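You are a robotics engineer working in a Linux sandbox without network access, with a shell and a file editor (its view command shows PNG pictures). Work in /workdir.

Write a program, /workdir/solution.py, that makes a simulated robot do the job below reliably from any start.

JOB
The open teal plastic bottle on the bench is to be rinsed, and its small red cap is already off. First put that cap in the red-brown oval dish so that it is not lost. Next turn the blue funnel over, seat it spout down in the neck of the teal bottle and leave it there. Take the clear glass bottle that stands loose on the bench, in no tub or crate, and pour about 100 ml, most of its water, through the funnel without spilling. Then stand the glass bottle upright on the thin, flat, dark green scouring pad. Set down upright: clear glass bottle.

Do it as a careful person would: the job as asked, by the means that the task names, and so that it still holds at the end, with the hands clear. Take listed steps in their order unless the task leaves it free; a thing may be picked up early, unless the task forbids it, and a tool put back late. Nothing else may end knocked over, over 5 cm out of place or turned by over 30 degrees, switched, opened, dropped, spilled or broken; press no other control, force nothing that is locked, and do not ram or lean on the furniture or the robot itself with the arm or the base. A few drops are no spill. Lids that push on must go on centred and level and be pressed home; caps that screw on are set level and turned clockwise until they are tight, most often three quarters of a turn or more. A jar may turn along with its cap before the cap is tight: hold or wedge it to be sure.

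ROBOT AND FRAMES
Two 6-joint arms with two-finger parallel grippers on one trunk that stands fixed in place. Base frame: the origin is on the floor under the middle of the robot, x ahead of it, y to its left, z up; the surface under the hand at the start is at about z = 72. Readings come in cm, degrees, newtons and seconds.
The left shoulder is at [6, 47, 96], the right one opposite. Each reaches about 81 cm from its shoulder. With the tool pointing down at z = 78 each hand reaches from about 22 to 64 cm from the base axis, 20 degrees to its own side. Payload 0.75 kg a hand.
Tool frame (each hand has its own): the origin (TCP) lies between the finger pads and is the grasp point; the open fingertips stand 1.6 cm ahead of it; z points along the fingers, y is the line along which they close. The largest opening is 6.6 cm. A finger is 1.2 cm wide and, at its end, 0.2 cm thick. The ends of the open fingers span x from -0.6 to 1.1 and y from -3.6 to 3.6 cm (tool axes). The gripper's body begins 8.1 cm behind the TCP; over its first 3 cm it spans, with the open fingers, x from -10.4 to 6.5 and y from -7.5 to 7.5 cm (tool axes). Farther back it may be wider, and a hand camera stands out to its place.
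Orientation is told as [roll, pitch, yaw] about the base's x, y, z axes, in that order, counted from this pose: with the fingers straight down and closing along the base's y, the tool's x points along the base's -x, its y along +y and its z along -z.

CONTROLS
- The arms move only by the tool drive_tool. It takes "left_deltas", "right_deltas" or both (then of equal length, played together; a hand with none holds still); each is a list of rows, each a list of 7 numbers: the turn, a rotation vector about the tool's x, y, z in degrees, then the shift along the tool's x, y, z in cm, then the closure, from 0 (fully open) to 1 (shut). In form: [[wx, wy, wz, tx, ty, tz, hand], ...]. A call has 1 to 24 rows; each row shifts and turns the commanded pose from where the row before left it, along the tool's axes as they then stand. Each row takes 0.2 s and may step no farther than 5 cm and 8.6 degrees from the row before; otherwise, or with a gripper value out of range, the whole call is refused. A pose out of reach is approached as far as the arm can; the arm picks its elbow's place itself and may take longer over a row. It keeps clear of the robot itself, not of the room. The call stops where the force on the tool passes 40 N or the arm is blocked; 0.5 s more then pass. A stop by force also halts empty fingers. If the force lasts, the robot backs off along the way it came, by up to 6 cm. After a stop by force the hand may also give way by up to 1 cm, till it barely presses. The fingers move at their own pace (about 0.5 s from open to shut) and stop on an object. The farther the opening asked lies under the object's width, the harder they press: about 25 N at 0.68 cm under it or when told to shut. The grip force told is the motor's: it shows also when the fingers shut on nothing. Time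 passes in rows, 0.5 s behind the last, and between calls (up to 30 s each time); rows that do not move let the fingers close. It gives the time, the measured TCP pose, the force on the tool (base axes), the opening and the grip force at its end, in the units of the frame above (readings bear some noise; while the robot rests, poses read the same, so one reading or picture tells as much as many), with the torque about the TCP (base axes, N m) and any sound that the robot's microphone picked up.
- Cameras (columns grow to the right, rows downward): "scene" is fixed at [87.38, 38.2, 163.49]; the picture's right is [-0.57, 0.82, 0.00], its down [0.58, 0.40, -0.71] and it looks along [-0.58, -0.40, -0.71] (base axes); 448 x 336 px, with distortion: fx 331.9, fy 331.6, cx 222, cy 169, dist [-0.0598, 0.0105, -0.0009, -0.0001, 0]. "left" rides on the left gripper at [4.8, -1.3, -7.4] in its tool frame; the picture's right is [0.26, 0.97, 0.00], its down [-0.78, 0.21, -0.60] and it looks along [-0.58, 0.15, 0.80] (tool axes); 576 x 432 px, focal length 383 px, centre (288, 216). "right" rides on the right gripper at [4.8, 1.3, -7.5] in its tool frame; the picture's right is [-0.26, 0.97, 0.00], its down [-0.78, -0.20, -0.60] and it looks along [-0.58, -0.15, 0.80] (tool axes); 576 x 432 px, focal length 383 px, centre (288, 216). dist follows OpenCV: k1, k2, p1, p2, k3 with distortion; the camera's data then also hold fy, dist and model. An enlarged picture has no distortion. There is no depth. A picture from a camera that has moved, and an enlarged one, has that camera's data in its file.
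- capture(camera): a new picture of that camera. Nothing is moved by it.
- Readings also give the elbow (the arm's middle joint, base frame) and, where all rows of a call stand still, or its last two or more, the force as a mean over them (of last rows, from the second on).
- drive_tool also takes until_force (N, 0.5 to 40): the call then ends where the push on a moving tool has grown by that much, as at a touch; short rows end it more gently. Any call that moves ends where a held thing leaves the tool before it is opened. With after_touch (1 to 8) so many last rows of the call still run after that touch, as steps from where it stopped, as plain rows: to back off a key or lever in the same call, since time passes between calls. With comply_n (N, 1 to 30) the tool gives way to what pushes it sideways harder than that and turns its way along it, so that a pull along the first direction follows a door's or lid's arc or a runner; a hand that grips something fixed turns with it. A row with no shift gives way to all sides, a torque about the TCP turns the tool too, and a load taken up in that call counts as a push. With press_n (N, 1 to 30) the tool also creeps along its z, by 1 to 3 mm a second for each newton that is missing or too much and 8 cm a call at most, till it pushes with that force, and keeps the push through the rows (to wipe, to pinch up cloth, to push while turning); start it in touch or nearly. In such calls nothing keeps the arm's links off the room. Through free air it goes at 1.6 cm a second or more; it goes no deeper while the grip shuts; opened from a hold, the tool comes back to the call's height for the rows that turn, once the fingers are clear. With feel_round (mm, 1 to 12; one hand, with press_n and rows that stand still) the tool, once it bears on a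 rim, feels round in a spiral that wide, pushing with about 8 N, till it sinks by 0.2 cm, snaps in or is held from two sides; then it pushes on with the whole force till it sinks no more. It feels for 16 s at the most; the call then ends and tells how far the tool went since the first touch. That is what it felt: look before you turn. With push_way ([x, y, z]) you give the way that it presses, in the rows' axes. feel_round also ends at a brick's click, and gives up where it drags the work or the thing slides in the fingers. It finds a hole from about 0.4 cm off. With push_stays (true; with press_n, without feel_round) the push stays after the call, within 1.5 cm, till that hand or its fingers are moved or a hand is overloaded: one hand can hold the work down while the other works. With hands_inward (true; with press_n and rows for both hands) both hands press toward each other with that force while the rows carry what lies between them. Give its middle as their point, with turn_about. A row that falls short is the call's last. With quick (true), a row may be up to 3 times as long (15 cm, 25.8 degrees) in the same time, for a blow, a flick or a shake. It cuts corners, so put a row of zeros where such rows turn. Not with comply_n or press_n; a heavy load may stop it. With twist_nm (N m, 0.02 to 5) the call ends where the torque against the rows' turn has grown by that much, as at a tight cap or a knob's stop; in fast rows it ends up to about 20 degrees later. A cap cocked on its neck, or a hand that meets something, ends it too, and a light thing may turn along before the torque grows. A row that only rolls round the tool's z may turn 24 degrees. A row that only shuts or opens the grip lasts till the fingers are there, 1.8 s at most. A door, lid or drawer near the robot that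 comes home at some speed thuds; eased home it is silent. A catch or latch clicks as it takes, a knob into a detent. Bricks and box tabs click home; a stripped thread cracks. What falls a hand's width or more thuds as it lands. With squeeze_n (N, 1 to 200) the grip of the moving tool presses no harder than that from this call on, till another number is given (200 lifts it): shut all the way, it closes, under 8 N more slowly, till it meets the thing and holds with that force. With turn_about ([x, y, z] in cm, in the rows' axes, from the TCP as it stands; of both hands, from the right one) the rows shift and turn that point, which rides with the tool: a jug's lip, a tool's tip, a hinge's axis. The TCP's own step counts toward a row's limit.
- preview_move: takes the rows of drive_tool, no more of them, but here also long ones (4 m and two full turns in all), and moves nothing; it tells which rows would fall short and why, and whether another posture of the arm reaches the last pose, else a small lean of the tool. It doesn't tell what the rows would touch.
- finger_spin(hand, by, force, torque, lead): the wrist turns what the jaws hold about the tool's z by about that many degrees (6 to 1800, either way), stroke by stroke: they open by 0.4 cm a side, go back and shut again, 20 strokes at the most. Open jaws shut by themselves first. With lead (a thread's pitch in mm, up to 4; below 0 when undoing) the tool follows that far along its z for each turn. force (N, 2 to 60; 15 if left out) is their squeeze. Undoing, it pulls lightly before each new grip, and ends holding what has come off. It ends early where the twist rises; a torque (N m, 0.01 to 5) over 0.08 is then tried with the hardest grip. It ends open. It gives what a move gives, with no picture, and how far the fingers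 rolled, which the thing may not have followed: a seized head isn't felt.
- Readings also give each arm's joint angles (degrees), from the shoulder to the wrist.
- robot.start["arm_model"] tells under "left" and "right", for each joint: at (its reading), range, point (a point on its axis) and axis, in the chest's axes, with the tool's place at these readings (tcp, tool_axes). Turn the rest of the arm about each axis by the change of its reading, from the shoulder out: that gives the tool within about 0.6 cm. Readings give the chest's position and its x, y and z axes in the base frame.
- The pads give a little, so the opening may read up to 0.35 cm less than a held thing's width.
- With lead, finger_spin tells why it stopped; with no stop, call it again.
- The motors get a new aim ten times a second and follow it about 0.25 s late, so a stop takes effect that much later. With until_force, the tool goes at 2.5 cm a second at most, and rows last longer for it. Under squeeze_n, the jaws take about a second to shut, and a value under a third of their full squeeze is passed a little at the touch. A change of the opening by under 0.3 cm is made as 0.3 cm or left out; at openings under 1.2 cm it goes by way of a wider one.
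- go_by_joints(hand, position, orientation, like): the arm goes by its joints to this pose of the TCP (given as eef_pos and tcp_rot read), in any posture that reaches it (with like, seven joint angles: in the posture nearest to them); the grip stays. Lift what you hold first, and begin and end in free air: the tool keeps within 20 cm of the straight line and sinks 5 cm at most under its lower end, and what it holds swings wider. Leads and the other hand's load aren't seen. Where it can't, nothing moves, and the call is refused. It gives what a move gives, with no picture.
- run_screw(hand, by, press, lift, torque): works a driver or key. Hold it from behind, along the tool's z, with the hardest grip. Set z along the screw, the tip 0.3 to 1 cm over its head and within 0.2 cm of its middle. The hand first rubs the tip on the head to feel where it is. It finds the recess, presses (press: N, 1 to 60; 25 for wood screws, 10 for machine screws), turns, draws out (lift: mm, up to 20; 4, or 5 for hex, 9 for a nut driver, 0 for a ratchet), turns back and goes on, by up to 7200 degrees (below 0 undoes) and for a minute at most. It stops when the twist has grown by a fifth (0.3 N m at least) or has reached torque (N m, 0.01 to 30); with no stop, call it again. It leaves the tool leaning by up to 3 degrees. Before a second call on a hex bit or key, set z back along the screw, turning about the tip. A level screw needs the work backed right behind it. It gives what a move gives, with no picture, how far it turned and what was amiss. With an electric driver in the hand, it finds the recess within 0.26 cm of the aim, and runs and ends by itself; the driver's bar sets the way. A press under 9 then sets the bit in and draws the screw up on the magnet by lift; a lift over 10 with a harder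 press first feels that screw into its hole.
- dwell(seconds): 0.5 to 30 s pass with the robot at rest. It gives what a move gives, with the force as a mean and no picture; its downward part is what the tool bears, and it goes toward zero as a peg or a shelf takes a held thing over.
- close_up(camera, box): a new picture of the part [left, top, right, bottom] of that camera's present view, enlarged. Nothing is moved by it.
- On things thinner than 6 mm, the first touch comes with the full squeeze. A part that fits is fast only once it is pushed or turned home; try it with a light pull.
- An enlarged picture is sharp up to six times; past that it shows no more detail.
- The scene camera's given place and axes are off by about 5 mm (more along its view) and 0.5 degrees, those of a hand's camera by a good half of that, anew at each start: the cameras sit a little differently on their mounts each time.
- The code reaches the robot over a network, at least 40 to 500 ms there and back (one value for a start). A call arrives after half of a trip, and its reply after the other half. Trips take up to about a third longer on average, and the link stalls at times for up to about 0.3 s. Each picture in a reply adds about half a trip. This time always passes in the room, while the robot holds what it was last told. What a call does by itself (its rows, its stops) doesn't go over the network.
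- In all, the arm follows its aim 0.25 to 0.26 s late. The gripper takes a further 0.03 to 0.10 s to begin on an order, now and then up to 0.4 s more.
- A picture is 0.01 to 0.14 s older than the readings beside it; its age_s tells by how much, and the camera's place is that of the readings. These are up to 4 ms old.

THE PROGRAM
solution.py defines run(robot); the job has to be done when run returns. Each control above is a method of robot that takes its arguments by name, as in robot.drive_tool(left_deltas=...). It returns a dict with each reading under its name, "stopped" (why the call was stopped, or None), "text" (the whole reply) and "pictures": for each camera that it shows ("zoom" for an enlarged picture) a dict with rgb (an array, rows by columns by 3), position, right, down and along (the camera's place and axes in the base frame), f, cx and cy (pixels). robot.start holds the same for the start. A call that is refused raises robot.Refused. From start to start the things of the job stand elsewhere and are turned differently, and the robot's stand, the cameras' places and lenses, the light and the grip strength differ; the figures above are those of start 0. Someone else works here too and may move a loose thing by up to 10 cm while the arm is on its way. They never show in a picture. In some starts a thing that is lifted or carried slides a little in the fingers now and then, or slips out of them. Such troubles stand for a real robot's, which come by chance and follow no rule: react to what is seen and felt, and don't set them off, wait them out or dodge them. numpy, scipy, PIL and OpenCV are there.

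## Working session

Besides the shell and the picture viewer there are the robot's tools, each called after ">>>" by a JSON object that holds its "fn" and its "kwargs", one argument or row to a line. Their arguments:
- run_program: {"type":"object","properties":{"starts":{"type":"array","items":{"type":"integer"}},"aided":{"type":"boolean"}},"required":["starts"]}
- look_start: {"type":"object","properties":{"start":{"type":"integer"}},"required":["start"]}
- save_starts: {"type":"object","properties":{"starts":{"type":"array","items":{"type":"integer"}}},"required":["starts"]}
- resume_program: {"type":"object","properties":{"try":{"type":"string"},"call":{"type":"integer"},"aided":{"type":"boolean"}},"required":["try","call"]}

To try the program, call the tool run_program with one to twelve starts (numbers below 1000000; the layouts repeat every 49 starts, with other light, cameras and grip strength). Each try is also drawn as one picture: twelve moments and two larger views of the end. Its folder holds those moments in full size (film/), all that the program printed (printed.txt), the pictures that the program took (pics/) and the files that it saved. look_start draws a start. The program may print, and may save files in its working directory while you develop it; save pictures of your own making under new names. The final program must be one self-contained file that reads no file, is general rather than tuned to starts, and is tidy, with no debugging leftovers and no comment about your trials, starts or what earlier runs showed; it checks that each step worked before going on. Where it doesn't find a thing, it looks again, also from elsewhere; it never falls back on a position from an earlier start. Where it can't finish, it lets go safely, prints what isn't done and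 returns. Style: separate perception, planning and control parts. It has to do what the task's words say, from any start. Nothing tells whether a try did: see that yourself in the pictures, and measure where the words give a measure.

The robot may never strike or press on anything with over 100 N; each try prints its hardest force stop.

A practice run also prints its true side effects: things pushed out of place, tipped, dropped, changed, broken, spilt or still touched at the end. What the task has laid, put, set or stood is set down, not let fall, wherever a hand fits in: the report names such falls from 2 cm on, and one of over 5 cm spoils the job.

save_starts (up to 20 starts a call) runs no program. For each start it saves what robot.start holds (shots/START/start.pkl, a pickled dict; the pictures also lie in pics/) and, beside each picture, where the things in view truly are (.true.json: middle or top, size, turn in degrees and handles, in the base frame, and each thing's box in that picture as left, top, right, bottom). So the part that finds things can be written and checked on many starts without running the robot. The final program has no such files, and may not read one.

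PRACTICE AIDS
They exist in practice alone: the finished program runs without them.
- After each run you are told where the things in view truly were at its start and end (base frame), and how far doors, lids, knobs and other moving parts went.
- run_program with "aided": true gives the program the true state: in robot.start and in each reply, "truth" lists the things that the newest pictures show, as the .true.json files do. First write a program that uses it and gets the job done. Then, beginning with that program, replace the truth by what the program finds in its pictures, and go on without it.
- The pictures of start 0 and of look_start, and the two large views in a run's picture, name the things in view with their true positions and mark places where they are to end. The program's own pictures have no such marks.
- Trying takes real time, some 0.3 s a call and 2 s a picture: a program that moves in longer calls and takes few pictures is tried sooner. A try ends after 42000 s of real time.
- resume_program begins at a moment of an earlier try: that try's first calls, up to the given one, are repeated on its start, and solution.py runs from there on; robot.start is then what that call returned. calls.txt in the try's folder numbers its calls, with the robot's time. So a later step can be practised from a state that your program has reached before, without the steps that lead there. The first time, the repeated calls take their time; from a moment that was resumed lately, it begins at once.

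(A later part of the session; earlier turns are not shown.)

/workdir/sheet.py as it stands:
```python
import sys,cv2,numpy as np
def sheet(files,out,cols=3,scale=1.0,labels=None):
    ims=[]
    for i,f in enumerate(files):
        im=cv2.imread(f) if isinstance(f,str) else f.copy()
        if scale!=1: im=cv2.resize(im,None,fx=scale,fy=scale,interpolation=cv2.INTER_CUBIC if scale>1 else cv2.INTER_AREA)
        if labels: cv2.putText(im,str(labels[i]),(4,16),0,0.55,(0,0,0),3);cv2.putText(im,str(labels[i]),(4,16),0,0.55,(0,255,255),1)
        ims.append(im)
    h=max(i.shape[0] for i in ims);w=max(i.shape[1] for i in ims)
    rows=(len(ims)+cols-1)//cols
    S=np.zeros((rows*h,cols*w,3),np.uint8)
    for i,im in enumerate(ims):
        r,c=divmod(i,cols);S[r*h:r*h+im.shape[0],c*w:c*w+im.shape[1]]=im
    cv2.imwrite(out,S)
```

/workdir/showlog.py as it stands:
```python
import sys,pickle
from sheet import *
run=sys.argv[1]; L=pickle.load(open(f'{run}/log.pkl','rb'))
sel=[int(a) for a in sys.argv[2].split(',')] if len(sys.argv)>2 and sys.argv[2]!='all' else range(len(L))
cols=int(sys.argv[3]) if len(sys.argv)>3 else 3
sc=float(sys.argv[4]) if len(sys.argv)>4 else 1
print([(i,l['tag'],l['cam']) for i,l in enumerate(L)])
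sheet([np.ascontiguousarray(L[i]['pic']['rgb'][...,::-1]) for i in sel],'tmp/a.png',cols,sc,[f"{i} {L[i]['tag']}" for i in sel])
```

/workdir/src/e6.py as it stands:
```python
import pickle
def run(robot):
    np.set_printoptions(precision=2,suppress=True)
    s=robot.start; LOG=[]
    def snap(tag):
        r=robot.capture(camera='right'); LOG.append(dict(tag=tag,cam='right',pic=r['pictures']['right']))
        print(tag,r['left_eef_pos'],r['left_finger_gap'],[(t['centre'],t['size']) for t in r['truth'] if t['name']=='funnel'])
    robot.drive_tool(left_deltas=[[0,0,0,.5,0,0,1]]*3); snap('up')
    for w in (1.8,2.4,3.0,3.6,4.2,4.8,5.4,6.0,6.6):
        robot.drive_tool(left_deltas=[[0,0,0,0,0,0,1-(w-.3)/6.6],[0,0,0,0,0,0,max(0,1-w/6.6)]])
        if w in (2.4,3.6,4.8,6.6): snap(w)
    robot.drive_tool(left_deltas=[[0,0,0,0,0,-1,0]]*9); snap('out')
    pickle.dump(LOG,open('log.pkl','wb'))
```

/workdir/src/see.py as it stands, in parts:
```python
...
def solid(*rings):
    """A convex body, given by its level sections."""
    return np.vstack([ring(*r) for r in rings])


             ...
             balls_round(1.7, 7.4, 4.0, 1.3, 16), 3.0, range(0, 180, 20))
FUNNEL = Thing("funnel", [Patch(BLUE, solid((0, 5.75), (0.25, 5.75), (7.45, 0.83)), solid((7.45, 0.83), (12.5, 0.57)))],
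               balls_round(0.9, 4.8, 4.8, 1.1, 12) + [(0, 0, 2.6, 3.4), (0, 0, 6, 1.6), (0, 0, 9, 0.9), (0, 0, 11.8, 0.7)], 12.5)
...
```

View /workdir/tmp/a.png

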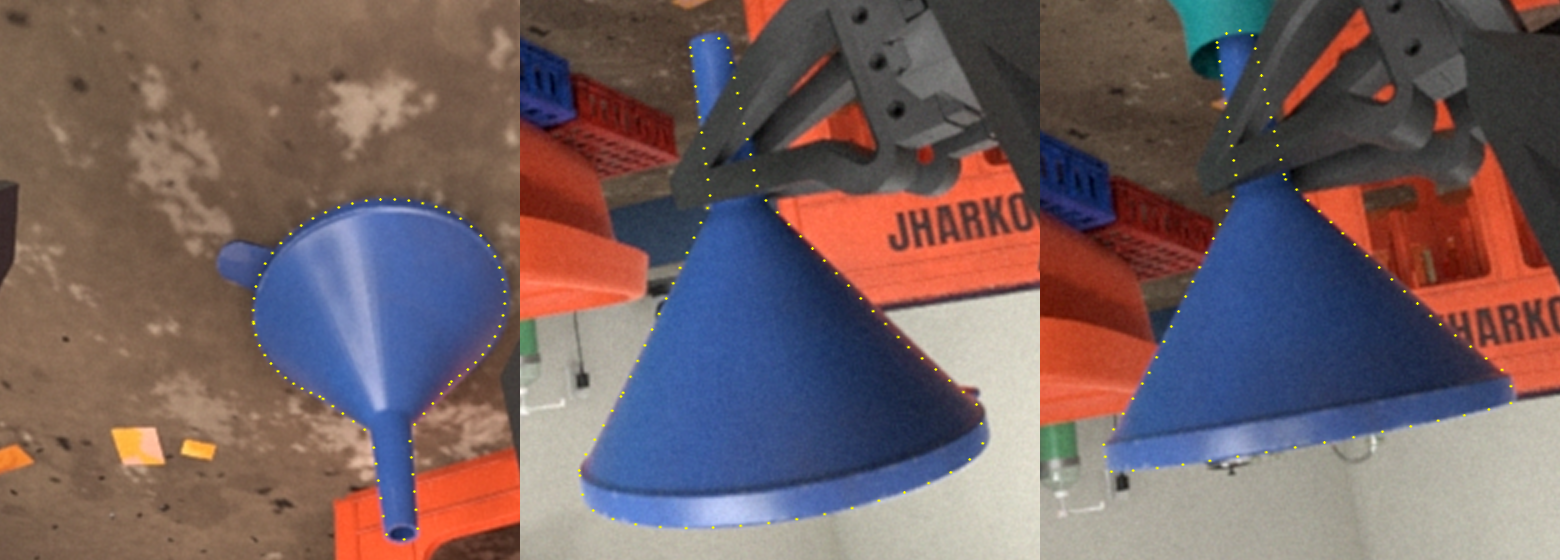

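>>> {"fn": "resume_program", "kwargs": {
  "try": "014_start16",
  "call": 86,
  "aided": true
}}

```text
start 16: the program crashed; ended at 117 s after 2 calls; force stops 0; side effects: funnel is still touched; bleach bottle is still touched; picture: runs/016_start16/film.png
truly, at the start (base frame, cm): lid middle [37.0, 5.0, 73.4], turned -90.0 degrees; soap dish middle [32.0, 19.5, 73.5], turned 15.0 degrees; funnel middle [55.2, 22.7, 78.2], turned -68.0 degrees; thick bleach bottle middle [51.7, 3.0, 85.1], turned -157.0 degrees; dirty bottle middle [50.5, -32.2, 83.4], turned 0.0 degrees; scouring pad middle [66.1, -13.7, 72.3], its own corners [[62.5, -6.5, 72.3], [60.7, -18.9, 72.3], [69.4, -20.7, 72.5], [71.1, -8.3, 72.3]], 100% lying open
truly, at the end (base frame, cm): lid middle [33.4, 20.0, 73.8], turned -59.0 degrees; soap dish middle [32.0, 19.5, 73.5], turned 15.0 degrees; funnel middle [51.2, 4.0, 101.8], turned 125.0 degrees; thick bleach bottle middle [51.8, 3.0, 85.1], turned -157.0 degrees; dirty bottle middle [50.5, -32.2, 83.4], turned 0.0 degrees; scouring pad middle [66.1, -13.7, 72.3], its own corners [[62.5, -6.5, 72.3], [60.7, -18.9, 72.3], [69.4, -20.7, 72.5], [71.1, -8.3, 72.3]], 100% lying open; label scrap middle [68.8, 29.0, 72.0], its own corners [[68.9, 30.9, 72.0], [66.9, 28.6, 72.0], [68.8, 27.1, 72.0], [70.7, 29.4, 72.0]], 100% lying open; label scrap middle [75.5, 24.4, 72.0], its own corners [[73.8, 24.2, 72.0], [76.6, 23.2, 72.0], [77.2, 24.7, 72.0], [74.3, 25.7, 72.0]], 100% lying open
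Traceback (most recent call last):
  File "solution.py", line 232, in run
    robot.drive_tool(left_deltas=[[0,0,0,.5,0,0,1]]*3); snap('up')
                                                        ~~~~^^^^^^
  File "solution.py", line 231, in snap
    print(tag,r['left_eef_pos'],r['left_finger_gap'],[(t['centre'],t['size']) for t in r['truth'] if t['name']=='funnel'])
              ~^^^^^^^^^^^^^^^^
KeyError: 'left_eef_pos'
```

```bash
cd /workdir; sed -i "s/r\['left_eef_pos'\],r\['left_finger_gap'\],//" src/e6.py; cat src/kin.py src/cam.py src/e6.py > solution.py
python - <<'E'
s=open('src/see.py').read()
s=s.replace("solid((0, 5.75), (0.25, 5.75), (7.45, 0.83)), solid((7.45, 0.83), (12.5, 0.57))","solid((0, 5.75), (0.7, 5.75)), solid((0.7, 5.42), (7.56, 0.78)),\n                                 solid((7.56, 0.78), (12.5, 0.57))")
open('src/see.py','w').write(s)
E
```

```text
(no output)
```

>>> {"fn": "resume_program", "kwargs": {
  "try": "014_start16",
  "call": 86,
  "aided": true
}}

```text
start 16: the program ran to its end; ended at 129 s after 17 calls; force stops 0; side effects: none; picture: runs/017_start16/film.png
truly, at the start (base frame, cm): lid middle [37.0, 5.0, 73.4], turned -90.0 degrees; soap dish middle [32.0, 19.5, 73.5], turned 15.0 degrees; funnel middle [55.2, 22.7, 78.2], turned -68.0 degrees; thick bleach bottle middle [51.7, 3.0, 85.1], turned -157.0 degrees; dirty bottle middle [50.5, -32.2, 83.4], turned 0.0 degrees; scouring pad middle [66.1, -13.7, 72.3], its own corners [[62.5, -6.5, 72.3], [60.7, -18.9, 72.3], [69.4, -20.7, 72.5], [71.1, -8.3, 72.3]], 100% lying open
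truly, at the end (base frame, cm): lid middle [33.4, 20.0, 73.8], turned -59.0 degrees; soap dish middle [32.0, 19.5, 73.5], turned 15.0 degrees; funnel middle [51.4, 3.9, 99.0], turned 113.0 degrees; thick bleach bottle middle [51.8, 3.0, 85.1], turned -157.0 degrees; dirty bottle middle [50.5, -32.2, 83.4], turned 0.0 degrees; scouring pad middle [66.1, -13.7, 72.3], its own corners [[62.5, -6.5, 72.3], [60.7, -18.9, 72.3], [69.4, -20.7, 72.5], [71.1, -8.3, 72.3]], 100% lying open; label scrap middle [68.8, 29.0, 72.0], its own corners [[68.9, 30.9, 72.0], [66.9, 28.6, 72.0], [68.8, 27.1, 72.0], [70.7, 29.4, 72.0]], 100% lying open; label scrap middle [75.5, 24.4, 72.0], its own corners [[73.8, 24.2, 72.0], [76.6, 23.2, 72.0], [77.2, 24.7, 72.0], [74.3, 25.7, 72.0]], 100% lying open
up [([51.2, 4.0, 101.8], [13.5, 11.5, 12.5])]
2.4 [([50.9, 4.0, 100.9], [13.5, 11.5, 12.5])]
3.6 [([51.2, 4.5, 99.1], [13.5, 11.5, 12.5])]
4.8 [([51.4, 3.9, 99.0], [13.5, 11.5, 12.5])]
6.6 [([51.4, 3.9, 99.0], [13.5, 11.5, 12.5])]
out [([51.4, 3.9, 99.0], [13.5, 11.5, 12.5])]
```

```bash
cd /workdir; python showlog.py runs/017_start16 all 3 0.8
```

```text
[(0, 'up', 'right'), (1, 2.4, 'right'), (2, 3.6, 'right'), (3, 4.8, 'right'), (4, 6.6, 'right'), (5, 'out', 'right')]
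```

View /workdir/tmp/a.png

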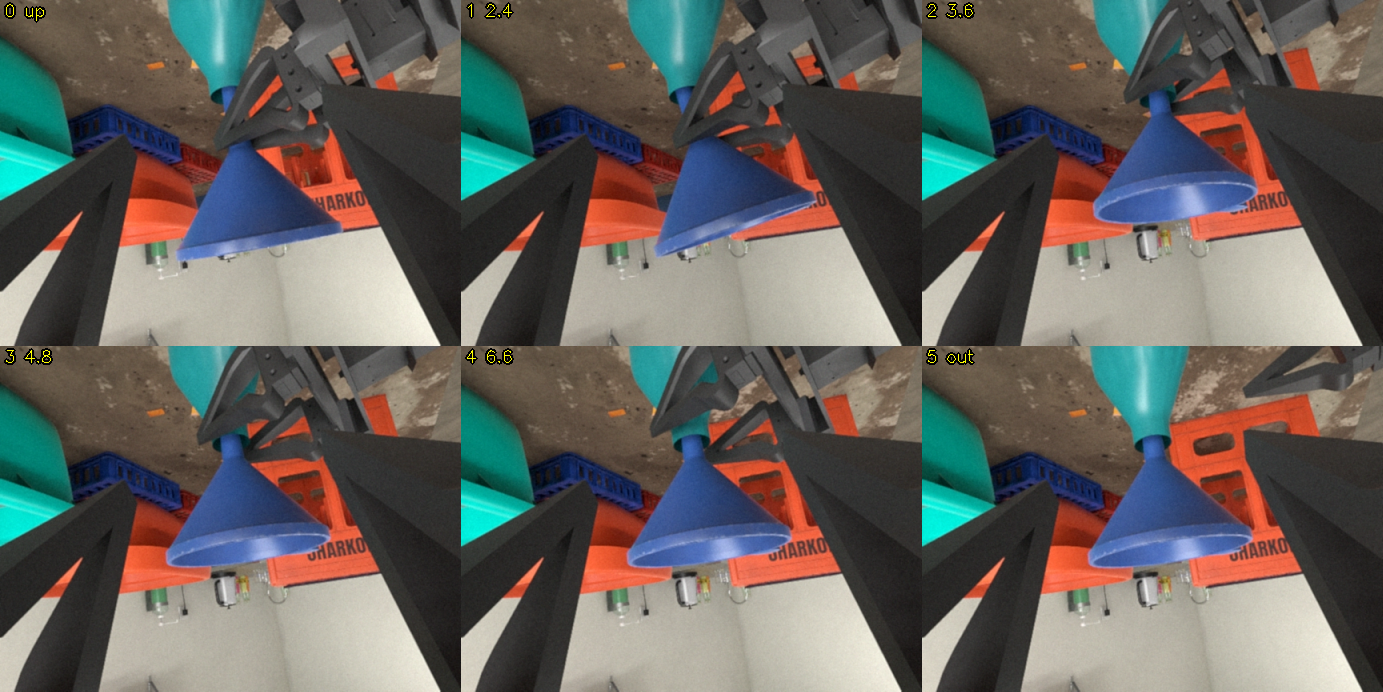

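```bash
cd /workdir && cat build.sh && wc -l src/*.py && cat src/kin.py src/cam.py
```

```text
#!/bin/sh
cd /workdir; cat src/kin.py src/cam.py > solution.py
for f in see plan arm job $*; do printf '\n\n' >> solution.py; cat src/$f.py >> solution.py; done
python -m py_compile solution.py
  101 src/arm.py
   79 src/cam.py
   32 src/e1.py
   22 src/e2.py
   32 src/e3.py
   54 src/e4.py
   14 src/e5.py
   13 src/e6.py
   31 src/exp2.py
   61 src/exp_common.py
   71 src/fit0.py
   58 src/hook.py
  236 src/job.py
  145 src/kin.py
  179 src/plan.py
  239 src/see.py
 1367 total
from itertools import product

import cv2
import numpy as np
from scipy.ndimage import map_coordinates
from scipy.spatial.distance import cdist
from scipy.spatial.transform import Rotation

UP = np.array([0.0, 0.0, 1.0])
TOOL_DOWN = np.diag([-1.0, 1.0, -1.0])


def unit(v):
    v = np.asarray(v, float)
    return v / max(np.linalg.norm(v), 1e-12)


def turn(axis, degrees):
    """Rotation matrix for a turn about an axis."""
    x, y, z = unit(axis)
    k = np.array([[0, -z, y], [z, 0, -x], [-y, x, 0]])
    a = np.radians(degrees)
    return np.eye(3) + np.sin(a) * k + (1 - np.cos(a)) * k @ k


def rotvec(R):
    return Rotation.from_matrix(R).as_rotvec(degrees=True)


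def from_rotvec(w):
    return Rotation.from_rotvec(w, degrees=True).as_matrix()


def pose(R, p):
    T = np.eye(4)
    T[:3, :3], T[:3, 3] = R, p
    return T


def inverse(T):
    return pose(T[:3, :3].T, -T[:3, :3].T @ T[:3, 3])


def apply(T, points):
    return np.asarray(points, float) @ T[:3, :3].T + T[:3, 3]


def wrap(degrees):
    return (degrees + 180.0) % 360.0 - 180.0


def pose_from_reading(position, angles):
    return pose(Rotation.from_euler("xyz", angles, degrees=True).as_matrix() @ TOOL_DOWN, position)


def about_y(degrees):
    c, s = np.cos(np.radians(degrees)), np.sin(np.radians(degrees))
    o, i = np.zeros_like(c), np.ones_like(c)
    return np.stack([c, o, s, o, i, o, -s, o, c], -1).reshape(np.shape(c) + (3, 3))


def about_z(degrees):
    c, s = np.cos(np.radians(degrees)), np.sin(np.radians(degrees))
    o, i = np.zeros_like(c), np.ones_like(c)
    return np.stack([c, -s, o, s, c, o, o, o, i], -1).reshape(np.shape(c) + (3, 3))


class Kinematics:
    """Closed-form kinematics of one arm: waist, shoulder, elbow and a roll-pitch-roll wrist."""

    JOINTS = [0, 1, 3, 4, 5, 6]

    def __init__(self, model, chest):
        T, points, axes = np.eye(4), [], []
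        for j in self.JOINTS:
            point, axis = np.array(model["point"][j]), model["axis"][j]
            points.append(apply(T, point))
            axes.append(T[:3, :3] @ axis)
            R = turn(axis, -model["at"][j])
            T = T @ pose(R, point - R @ point)
        self.shoulder = points[1] + chest
        self.upper = points[2] - points[1]
        self.fore = np.linalg.norm(points[4] - points[2])
        self.hand = np.linalg.norm(apply(T, model["tcp"]) - points[4])
        self.sign = np.sign([axis[np.argmax(np.abs(axis))] for axis in axes])
        self.limits = np.array(model["range"])[self.JOINTS]

    def frames(self, q):
        """Elbow, wrist, and the tool's position and axes, for joint angles of shape (..., 6)."""
        q = np.moveaxis(np.asarray(q, float) * self.sign, -1, 0)
        R = about_z(q[0]) @ about_y(q[1])
        elbow = self.shoulder + R @ self.upper
        R = R @ about_y(q[2])
        wrist = elbow + self.fore * R[..., 2]
        R = R @ about_z(q[3]) @ about_y(q[4]) @ about_z(q[5])
        return elbow, wrist, wrist + self.hand * R[..., 2], R

    def forward(self, q):
        _, _, tcp, R = self.frames(q)
        return pose(R, tcp)

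    def solutions(self, T, margin=3.0):
        """The joint angles (none, one or two sets) that put the tool at T."""
        x, y, h = T[:3, 3] - self.hand * T[:3, 2] - self.shoulder
        upper, span = np.linalg.norm(self.upper), np.sqrt(x * x + y * y + h * h)
        if not 8.0 < span < upper + self.fore - 0.8:
            return []
        lean = np.degrees(np.arctan2(self.upper[0], self.upper[2]))
        rise = np.degrees(np.arccos((upper ** 2 + span ** 2 - self.fore ** 2) / (2 * upper * span)))
        bend = np.degrees(np.arccos((span ** 2 - upper ** 2 - self.fore ** 2) / (2 * upper * self.fore)))
        waist = np.degrees(np.arctan2(y, x))
        shoulder = np.degrees(np.arctan2(np.hypot(x, y), h)) - rise - lean
        elbow = bend + lean
        W = (about_z(waist) @ about_y(shoulder + elbow)).T @ T[:3, :3]
        roll = np.degrees(np.arctan2(W[1, 2], W[0, 2]))
        pitch = np.degrees(np.arccos(np.clip(W[2, 2], -1, 1)))
        spin = np.degrees(np.arctan2(W[2, 1], -W[2, 0]))
        found = []
        for wrist in ((roll, pitch, spin), (roll + 180, -pitch, spin + 180)):
            q = wrap(np.array((waist, shoulder, elbow) + wrist) * self.sign)
            if np.all(q > self.limits[:, 0] + margin) and np.all(q < self.limits[:, 1] - margin):
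                found.append(q)
        return found

    def nearest(self, T, like, margin=3.0):
        found = self.solutions(T, margin)
        return min(found, key=lambda q: np.abs(q - like).sum()) if found else None


def tool_axes(azimuth, dip, camera_up=False):
    """Tool axes with the fingers pointing along `azimuth`, `dip` degrees below level, and closing level."""
    return about_z(azimuth) @ about_y(90.0 + dip) @ about_z(180.0 if camera_up else 0.0)


def distance(A, B):
    """How far two poses lie apart, in cm and in degrees."""
    return np.linalg.norm(A[:3, 3] - B[:3, 3]), np.linalg.norm(rotvec(A[:3, :3].T @ B[:3, :3]))


def straight(A, B, stride):
    """Poses from just after A up to B, about `stride` cm or 3 * `stride` degrees apart."""
    shift, twist = distance(A, B)
    n = max(1, int(np.ceil(max(shift, twist / 3) / stride)))
    w = rotvec(A[:3, :3].T @ B[:3, :3])
    return [pose(A[:3, :3] @ from_rotvec(w * k / n), A[:3, 3] + (B[:3, 3] - A[:3, 3]) * k / n) for k in range(1, n + 1)]
BENCH = 72.0


def ramp(x, a, b):
    return np.clip((x - a) / (b - a), 0.0, 1.0)


class Colour:
    """A range of hue (degrees), saturation and brightness (0 to 255), with soft borders."""

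    def __init__(self, hue, saturation, brightness=(12, 25), too_vivid=(300, 301)):
        self.hue, self.saturation, self.brightness, self.too_vivid = hue, saturation, brightness, too_vivid

    def likeness(self, h, s, v):
        a, b, c, d = self.hue
        h = b + wrap(h - b)
        vivid = ramp(s, *self.too_vivid) * ramp(v, 30, 60)
        return ramp(h, a, b) * ramp(h, d, c) * ramp(s, *self.saturation) * ramp(v, *self.brightness) * (1 - vivid)


class View:
    """A picture with its camera; `frame` takes camera axes (right, down, along) to the base frame."""

    def __init__(self, picture, hand=None, screens=()):
        self.rgb = np.ascontiguousarray(picture["rgb"], np.uint8)
        axes = np.array([picture["right"], picture["down"], picture["along"]], float).T
        self.frame = pose(Rotation.from_matrix(axes).as_matrix(), picture["position"])
        self.eye = self.frame[:3, 3]
        self.f = float(picture["f"])
        self.K = np.array([[self.f, 0, picture["cx"]], [0, picture.get("fy", self.f), picture["cy"]], [0, 0, 1]], float)
        self.dist = np.array(picture.get("dist", np.zeros(5)), float)
        self.height, self.width = self.rgb.shape[:2]
        self.hand = hand
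        self.smooth = cv2.GaussianBlur(self.rgb.astype(np.float32), (0, 0), 0.7)
        h, s, v = np.moveaxis(cv2.cvtColor(self.smooth, cv2.COLOR_RGB2HSV), -1, 0)
        self.hsv = h, 255 * s, v
        self.maps = {}
        self.open = np.ones((self.height, self.width), np.float32)
        for points in screens:
            self.screen(points)

    def project(self, points):
        """Pixels of points; those behind or far beside the camera land far outside the picture."""
        p = apply(inverse(self.frame), points)
        depth = np.maximum(p[..., 2], 1e-3)
        x, y = p[..., 0] / depth, p[..., 1] / depth
        shrink = np.minimum(1.0, 20.0 / np.maximum(np.hypot(x, y), 1e-9))
        x, y = x * shrink, y * shrink
        if self.dist.any():
            k1, k2, p1, p2, _ = self.dist
            r2 = np.minimum(x * x + y * y, 1.5)
            gain = 1 + k1 * r2 + k2 * r2 * r2
            x, y = x * gain + 2 * p1 * x * y + p2 * (r2 + 2 * x * x), y * gain + p1 * (r2 + 2 * y * y) + 2 * p2 * x * y
        return np.stack([self.K[0, 0] * x + self.K[0, 2] - 0.5, self.K[1, 1] * y + self.K[1, 2] - 0.5], -1)

    def rays(self, pixels):
        flat = np.asarray(pixels, float).reshape(-1, 1, 2) + 0.5
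        xy = cv2.undistortPoints(flat, self.K, self.dist).reshape(-1, 2)
        d = np.c_[xy, np.ones(len(xy))] @ self.frame[:3, :3].T
        return (d / np.linalg.norm(d, axis=1, keepdims=True)).reshape(np.shape(pixels)[:-1] + (3,))

    def screen(self, points, margin=3):
        """Mark the part of the picture that a convex body hides."""
        hull = cv2.convexHull(np.round(self.project(points)).astype(np.int32))
        cv2.fillConvexPoly(self.open, hull, 0.0)
        cv2.polylines(self.open, [hull], True, 0.0, 2 * margin + 1)

    def likeness(self, colour):
        if colour not in self.maps:
            self.maps[colour] = colour.likeness(*self.hsv).astype(np.float32)
        return self.maps[colour]

    def sample(self, image, points):
        """Values of an image of this view at a table of points; zero outside the picture."""
        uv = self.project(points).astype(np.float32)
        return cv2.remap(image, uv[..., 0], uv[..., 1], cv2.INTER_LINEAR)

    def shows(self, points):
        return self.sample(self.open, np.reshape(points, (-1, 1, 3))).reshape(np.shape(points)[:-1]) > 0.99
```

```bash
cd /workdir && cat src/see.py
```

```text
def ring(height, a, b=None, squareness=2.0, count=48):
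    t = np.linspace(0, 2 * np.pi, count, endpoint=False)
    c, s = np.cos(t), np.sin(t)
    x, y = np.sign(c) * np.abs(c) ** (2 / squareness), np.sign(s) * np.abs(s) ** (2 / squareness)
    return np.c_[a * x, (a if b is None else b) * y, np.full(count, float(height))]


def solid(*rings):
    """A convex body, given by its level sections."""
    return np.vstack([ring(*r) for r in rings])


def horizon(points, eye):
    """Corners of a convex body's outline as seen from `eye`, and the outward normals of the edges that follow them."""
    d = points - eye
    d /= np.linalg.norm(d, axis=1, keepdims=True)
    middle = unit(d.mean(0))
    u = unit(np.cross(middle, [0.3, 0.5, 0.81]))
    flat = np.c_[d @ u, d @ np.cross(middle, u)] / np.maximum(d @ middle, 0.02)[:, None]
    order = cv2.convexHull((flat * 1000).astype(np.float32), returnPoints=False)[:, 0]
    normals = np.cross(d[order], np.roll(d[order], -1, 0))
    normals /= np.linalg.norm(normals, axis=1, keepdims=True) + 1e-15
    return points[order], normals * -np.sign(normals @ middle)[:, None]


class Patch:
    """A region of one colour: the union of some convex bodies."""

    def __init__(self, colour, *bodies):
        self.colour, self.bodies = colour, bodies

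    def outline(self, T, eye, count):
        """About `count` points spread along the outline, and the outward directions there."""
        hulls = [horizon(apply(T, body), eye) for body in self.bodies]
        runs = [np.r_[0, np.cumsum(np.linalg.norm(np.cross(np.roll(p, -1, 0) - p, p - eye), axis=1))] for p, _ in hulls]
        step = sum(run[-1] for run in runs) / count
        points, normals = [], []
        for k, ((corners, outward), run) in enumerate(zip(hulls, runs)):
            at = np.interp(np.arange(0, run[-1], step), run, np.arange(len(run)))
            edge = np.minimum(at.astype(int), len(corners) - 1)
            p = corners[edge] + (at - edge)[:, None] * (np.roll(corners, -1, 0) - corners)[edge]
            beside = p + 0.08 * outward[edge] - eye
            free = np.ones(len(p), bool)
            for _, other in hulls[:k] + hulls[k + 1:]:
                free &= (beside @ other.T).max(1) > 0
            points.append(p[free])
            normals.append(outward[edge][free])
        return np.vstack(points), np.vstack(normals)


class Band(Patch):
    """The near half of a strip round a cylinder."""

    def __init__(self, colour, radius, low, high):
        super().__init__(colour)
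        self.radius, self.low, self.high = radius, low, high

    def outline(self, T, eye, count):
        x, y, _ = apply(inverse(T), eye)
        half = np.arccos(min(self.radius / np.hypot(x, y), 0.99))
        along = np.arctan2(y, x) + half * np.linspace(-0.75, 0.75, count // 4)
        points, edges, ways = [], [], []
        for a, heights, up in ((along, self.high, 1), (along, self.low, -1),
                               (np.arctan2(y, x) + half, np.linspace(self.low + 0.3, self.high - 0.3, count // 4), 0),
                               (np.arctan2(y, x) - half, np.linspace(self.low + 0.3, self.high - 0.3, count // 4), 0)):
            a, heights = np.broadcast_arrays(a, heights)
            out = np.c_[np.cos(a), np.sin(a), 0 * a]
            points.append(self.radius * out + heights[:, None] * UP)
            edges.append(np.cross(UP, out) if up else 0 * out + UP)
            ways.append(0 * out + up * UP if up else out)
        points, edges, ways = apply(T, np.vstack(points)), np.vstack(edges) @ T[:3, :3].T, np.vstack(ways) @ T[:3, :3].T
        normals = np.cross(edges, points - eye)
        normals /= np.linalg.norm(normals, axis=1, keepdims=True)
        return points, normals * np.sign(np.sum(normals * ways, 1))[:, None]


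class Thing:
    """What the program knows of a thing. Its frame lies in the middle of its foot, z up."""

    def __init__(self, name, patches, balls, height, yaws=(0,), enough=0.55, range=32):
        self.name, self.patches, self.height, self.yaws, self.enough, self.range = name, patches, height, yaws, enough, range
        self.balls = np.array(balls, float)


def balls_round(height, a, b, radius, count):
    return [(*p, radius) for p in ring(height, a, b, count=count)]


RED = Colour((-14, -8, 7, 11), (100, 135), (35, 55))
RED_BROWN = Colour((-2, 3, 14, 19), (80, 115), (20, 35))
BLUE = Colour((200, 210, 250, 262), (25, 55))
TEAL = Colour((156, 166, 196, 206), (30, 60), (8, 16), too_vivid=(185, 235))
DARK_GREEN = Colour((100, 118, 163, 172), (30, 50))
YELLOW_GREEN = Colour((39, 45, 120, 135), (95, 135), (30, 50))

CAP = Thing("red cap", [Patch(RED, solid((0, 1.8), (2.55, 1.78), (2.8, 1.6)))], [(0, 0, 1.4, 2.0)], 2.8, enough=0.72)
DISH = Thing("oval dish", [Patch(RED_BROWN, solid((0, 6.8, 3.4, 2.8), (2.8, 8.4, 4.8, 2.8)))],
             balls_round(1.7, 7.4, 4.0, 1.3, 16), 3.0, range(0, 180, 20))
FUNNEL = Thing("funnel", [Patch(BLUE, solid((0, 5.75), (0.7, 5.75)), solid((0.7, 5.42), (7.56, 0.78)),
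                                 solid((7.56, 0.78), (12.5, 0.57)))],
               balls_round(0.9, 4.8, 4.8, 1.1, 12) + [(0, 0, 2.6, 3.4), (0, 0, 6, 1.6), (0, 0, 9, 0.9), (0, 0, 11.8, 0.7)], 12.5)
BOTTLE = Thing("teal bottle", [Patch(TEAL, solid((0, 4.1, 3.2, 2.6), (0.8, 4.4, 3.5, 2.6), (16.4, 4.4, 3.5, 2.6),
                                                 (17.9, 3.75, 3.1, 2.6), (22.3, 1.73)),
                                     solid((22.3, 1.73), (23.1, 1.51)), solid((23.1, 1.51), (24.5, 1.51)))],
               [(0, 0, z, 4.6) for z in (3, 6, 9, 12, 15)] + [(0, 0, 19.5, 3.0), (0, 0, 23, 1.9)], 24.5, (0, 45, 90, 135))
GLASS = Thing("glass bottle", [Band(YELLOW_GREEN, 2.95, 3.1, 6.66)],
              [(0, 0, z, 3.2) for z in (2.5, 5, 7.5, 10, 13, 16)] + [(0, 0, 19, 2.2), (0, 0, 21.5, 1.9)], 22.8, enough=0.42)
PAD = Thing("scouring pad", [Patch(DARK_GREEN, solid((0, 6.25, 4.4, 30), (0.5, 6.25, 4.4, 30)))], [(0, 0, 0, 0.5)], 0.5, range(0, 180, 20))
THINGS = (BOTTLE, GLASS, FUNNEL, DISH, CAP, PAD)


def finger_bodies(gap):
    """The two fingers as convex bodies in the tool's frame."""
    corners = np.array([(-0.3, 0, 1.7), (1.15, 0, 1.7), (-0.3, 0.35, 1.7), (1.15, 0.35, 1.7),
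                        (-1.3, 0, -4), (2.6, 0, -4), (-1.3, 2.4, -4), (2.6, 2.4, -4), (-1.6, 0, -7), (2.6, 0, -7)])
    return [(corners + [0, gap / 2 - 0.08, 0]) * [1, side, 1] for side in (1, -1)]


class Sighting:
    """A thing's pose as one view shows it; `support` is the share of its outline in view that lies on an edge."""

    def __init__(self, T, view, support, in_view):
        self.T, self.view, self.support, self.in_view = T, view, support, in_view
        self.range = np.linalg.norm(T[:3, 3] - view.eye)
        self.doubt = 1.3 if view.hand is None else 0.4 + 0.05 * self.range


def search(view, thing, places, turns, keep):
    """The likeliest poses among these places and turns, by the thing's colour inside and outside its outline."""
    patch = thing.patches[0]
    likeness = view.likeness(patch.colour)
    tiles = np.round((places - places.mean(0)) / 12.0)
    found = []
    for tile in np.unique(tiles, axis=0):
        here = places[np.all(tiles == tile, axis=1)]
        for R in turns:
            points, normals = patch.outline(pose(R, here.mean(0)), view.eye, 64)
            points, middle = points - here.mean(0), points.mean(0) - here.mean(0)
            tinted = view.sample(likeness, here[:, None] + (points[::4] + middle) / 2).mean(1)
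            tinted += view.sample(likeness, here[:, None] + (points - 0.4 * normals)[::2]).mean(1)
            some = here[tinted > 0.1]
            if len(some):
                at = some[:, None] + points
                shown = view.sample(view.open, at)
                inner, outer = view.sample(likeness, at - 0.4 * normals), view.sample(likeness, at + 0.7 * normals)
                core = view.sample(likeness, (at + some[:, None] + middle) / 2)
                score = np.sum(shown * (0.8 * inner + 0.2 * core - 0.7 * outer), 1) / (shown.sum(1) + 0.15 * len(points))
                found.append((score.max(), pose(R, some[score.argmax()])))
    best = []
    for score, T in sorted(found, key=lambda a: -a[0]):
        if score > 0.12 and len(best) < keep and all(distance(T, other)[0] > 4 for other in best):
            best.append(T)
    return best


def edges_near(view, colour, points, normals, reach):
    """How far along the normals (pixels) the colour ends, and how clearly."""
    scale = np.linalg.norm(points - view.eye, axis=1) / view.f
    step = max(0.25, reach / 12)
    width = max(3, round(1.5 / step))
    t = step * np.arange(-12 - width, 13 + width)
    line = points[:, None] + normals[:, None] * (scale[:, None] * t)[..., None]
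    total = np.cumsum(view.sample(view.likeness(colour), line), 1)
    inner, outer = (total[:, width:-width] - total[:, :-2 * width]) / width, (total[:, 2 * width:] - total[:, width:-width]) / width
    t = t[width:-width]
    shown = view.sample(view.open, line)
    shown = shown[:, :-2 * width] * shown[:, 2 * width:] > 0.98
    strength = (inner - outer) * shown
    best = np.argmax(strength * (1 - 0.4 * (t / reach) ** 2), 1)
    rows = np.arange(len(points))
    if reach > 3:
        return t[best] + step / 2, strength[rows, best]
    rgb = view.sample(view.smooth, line)
    contrast = np.linalg.norm(rgb[:, width + 2:2 - width] - rgb[:, width - 2:-2 - width], axis=-1)
    sharp = np.argmax(contrast * (np.abs(t - t[best][:, None]) < 2.1), 1)
    return t[sharp], strength[rows, best]


def fit(view, thing, start, slack=(3.0, 1.5, 4.0), reach=1.5):
    """Fit a thing's outline to a view. `slack` is how far it may be from `start`: sideways, in height (cm) and in tilt."""
    T, middle = start, [0, 0, thing.height / 2]
    sideways, height, tilt = slack
    prior = 1 / np.array([sideways, sideways, height, *np.radians([tilt, tilt, 30.0 if len(thing.yaws) > 1 else 0.01])])
    widest = reach * view.f / np.linalg.norm(apply(T, middle) - view.eye)
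    for pixels in [r for r in (48, 24, 24, 12, 12, 6, 6) if r < max(1.5 * widest, 7)] + [3, 3]:
        rows, offsets, shown, total = [], [], 0, 0
        centre = apply(T, middle)
        for patch in thing.patches:
            points, normals = patch.outline(T, view.eye, 160)
            offset, strength = edges_near(view, patch.colour, points, normals, pixels)
            gain = view.f / np.linalg.norm(points - view.eye, axis=1)
            rows.append((np.c_[normals, np.cross(points - centre, normals) @ start[:3, :3]] * gain[:, None])[strength > 0.3])
            offsets.append(offset[strength > 0.3])
            shown, total = shown + view.shows(points).sum(), total + len(points)
        J, e = np.vstack(rows), np.concatenate(offsets)
        if len(e) < 8:
            return Sighting(T, view, 0.0, shown / total)
        moved = np.r_[centre - apply(start, middle), np.radians(rotvec(start[:3, :3].T @ T[:3, :3]))]
        x = np.zeros(6)
        for spread in (pixels, pixels / 2, pixels / 3, pixels / 4, pixels / 4):
            w = 0.1 / (pixels / 4) ** 2 / (1 + ((e - J @ x) / spread) ** 2)
            x = np.linalg.solve(J.T @ (J * w[:, None]) + np.diag(prior ** 2), J.T @ (w * e) - prior ** 2 * moved)
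        R = start[:3, :3] @ from_rotvec(np.degrees(moved[3:] + x[3:]))
        T = pose(R, centre + x[:3] - R @ middle)
    tolerance = 1.2 + 0.04 * np.linalg.norm(J[:, :3], axis=1)
    return Sighting(T, view, np.sum(np.abs(e - J @ x) < tolerance) / max(shown, 1), shown / total)


def spot(view, thing, places):
    """A sighting of a thing that stands on the bench at one of the places, or None."""
    slack = (3.0, 0.6, 1.0) if view.hand is None else (3.0, 2.0, 4.0)
    seen = [fit(view, thing, T, slack) for T in search(view, thing, places, [about_z(yaw) for yaw in thing.yaws], 3)]
    seen = [s for s in seen if s.support > thing.enough and s.in_view > 0.55 and abs(s.T[2, 3] - BENCH) < 1.5 + 0.07 * s.range]
    return max(seen, key=lambda s: s.support, default=None)


def track(view, thing, T, spread, turns=None, tilt=4.0):
    """A sighting of a thing within about `spread` cm of where it is expected, or None."""
    steps = np.linspace(-spread, spread, 17)
    across = np.stack(np.meshgrid(steps, steps), -1).reshape(-1, 2) @ view.frame[:3, :2].T
    starts = search(view, thing, T[:3, 3] + across, turns or [T[:3, :3]], 1)
    seen = [fit(view, thing, start, (spread, spread, tilt), 0.6) for start in starts + [T]]
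    seen = [s for s in seen if s.support > 0.45 and s.in_view > 0.1 and distance(s.T, T)[0] < 2 * spread + 0.03 * s.range]
    return max(seen, key=lambda s: s.support, default=None)


def bench_grid(xs, ys, step):
    return np.stack(np.meshgrid(np.arange(*xs, step), np.arange(*ys, step), BENCH, indexing="ij"), -1)[:, :, 0]


def find_clutter(views, cells):
    """The bench cells that every view of them shows covered by something large and strongly coloured."""
    seen, bare = np.zeros(cells.shape[:2], bool), np.zeros(cells.shape[:2], bool)
    for view in views:
        vivid = cv2.morphologyEx((view.hsv[1] > 150).astype(np.float32), cv2.MORPH_CLOSE, np.ones((15, 15), np.uint8))
        shown = view.shows(cells)
        seen |= shown
        bare |= shown & (view.sample(vivid, cells) < 0.5)
    return cv2.morphologyEx((seen & ~bare).astype(np.uint8), cv2.MORPH_OPEN, np.ones((2, 2), np.uint8))
```

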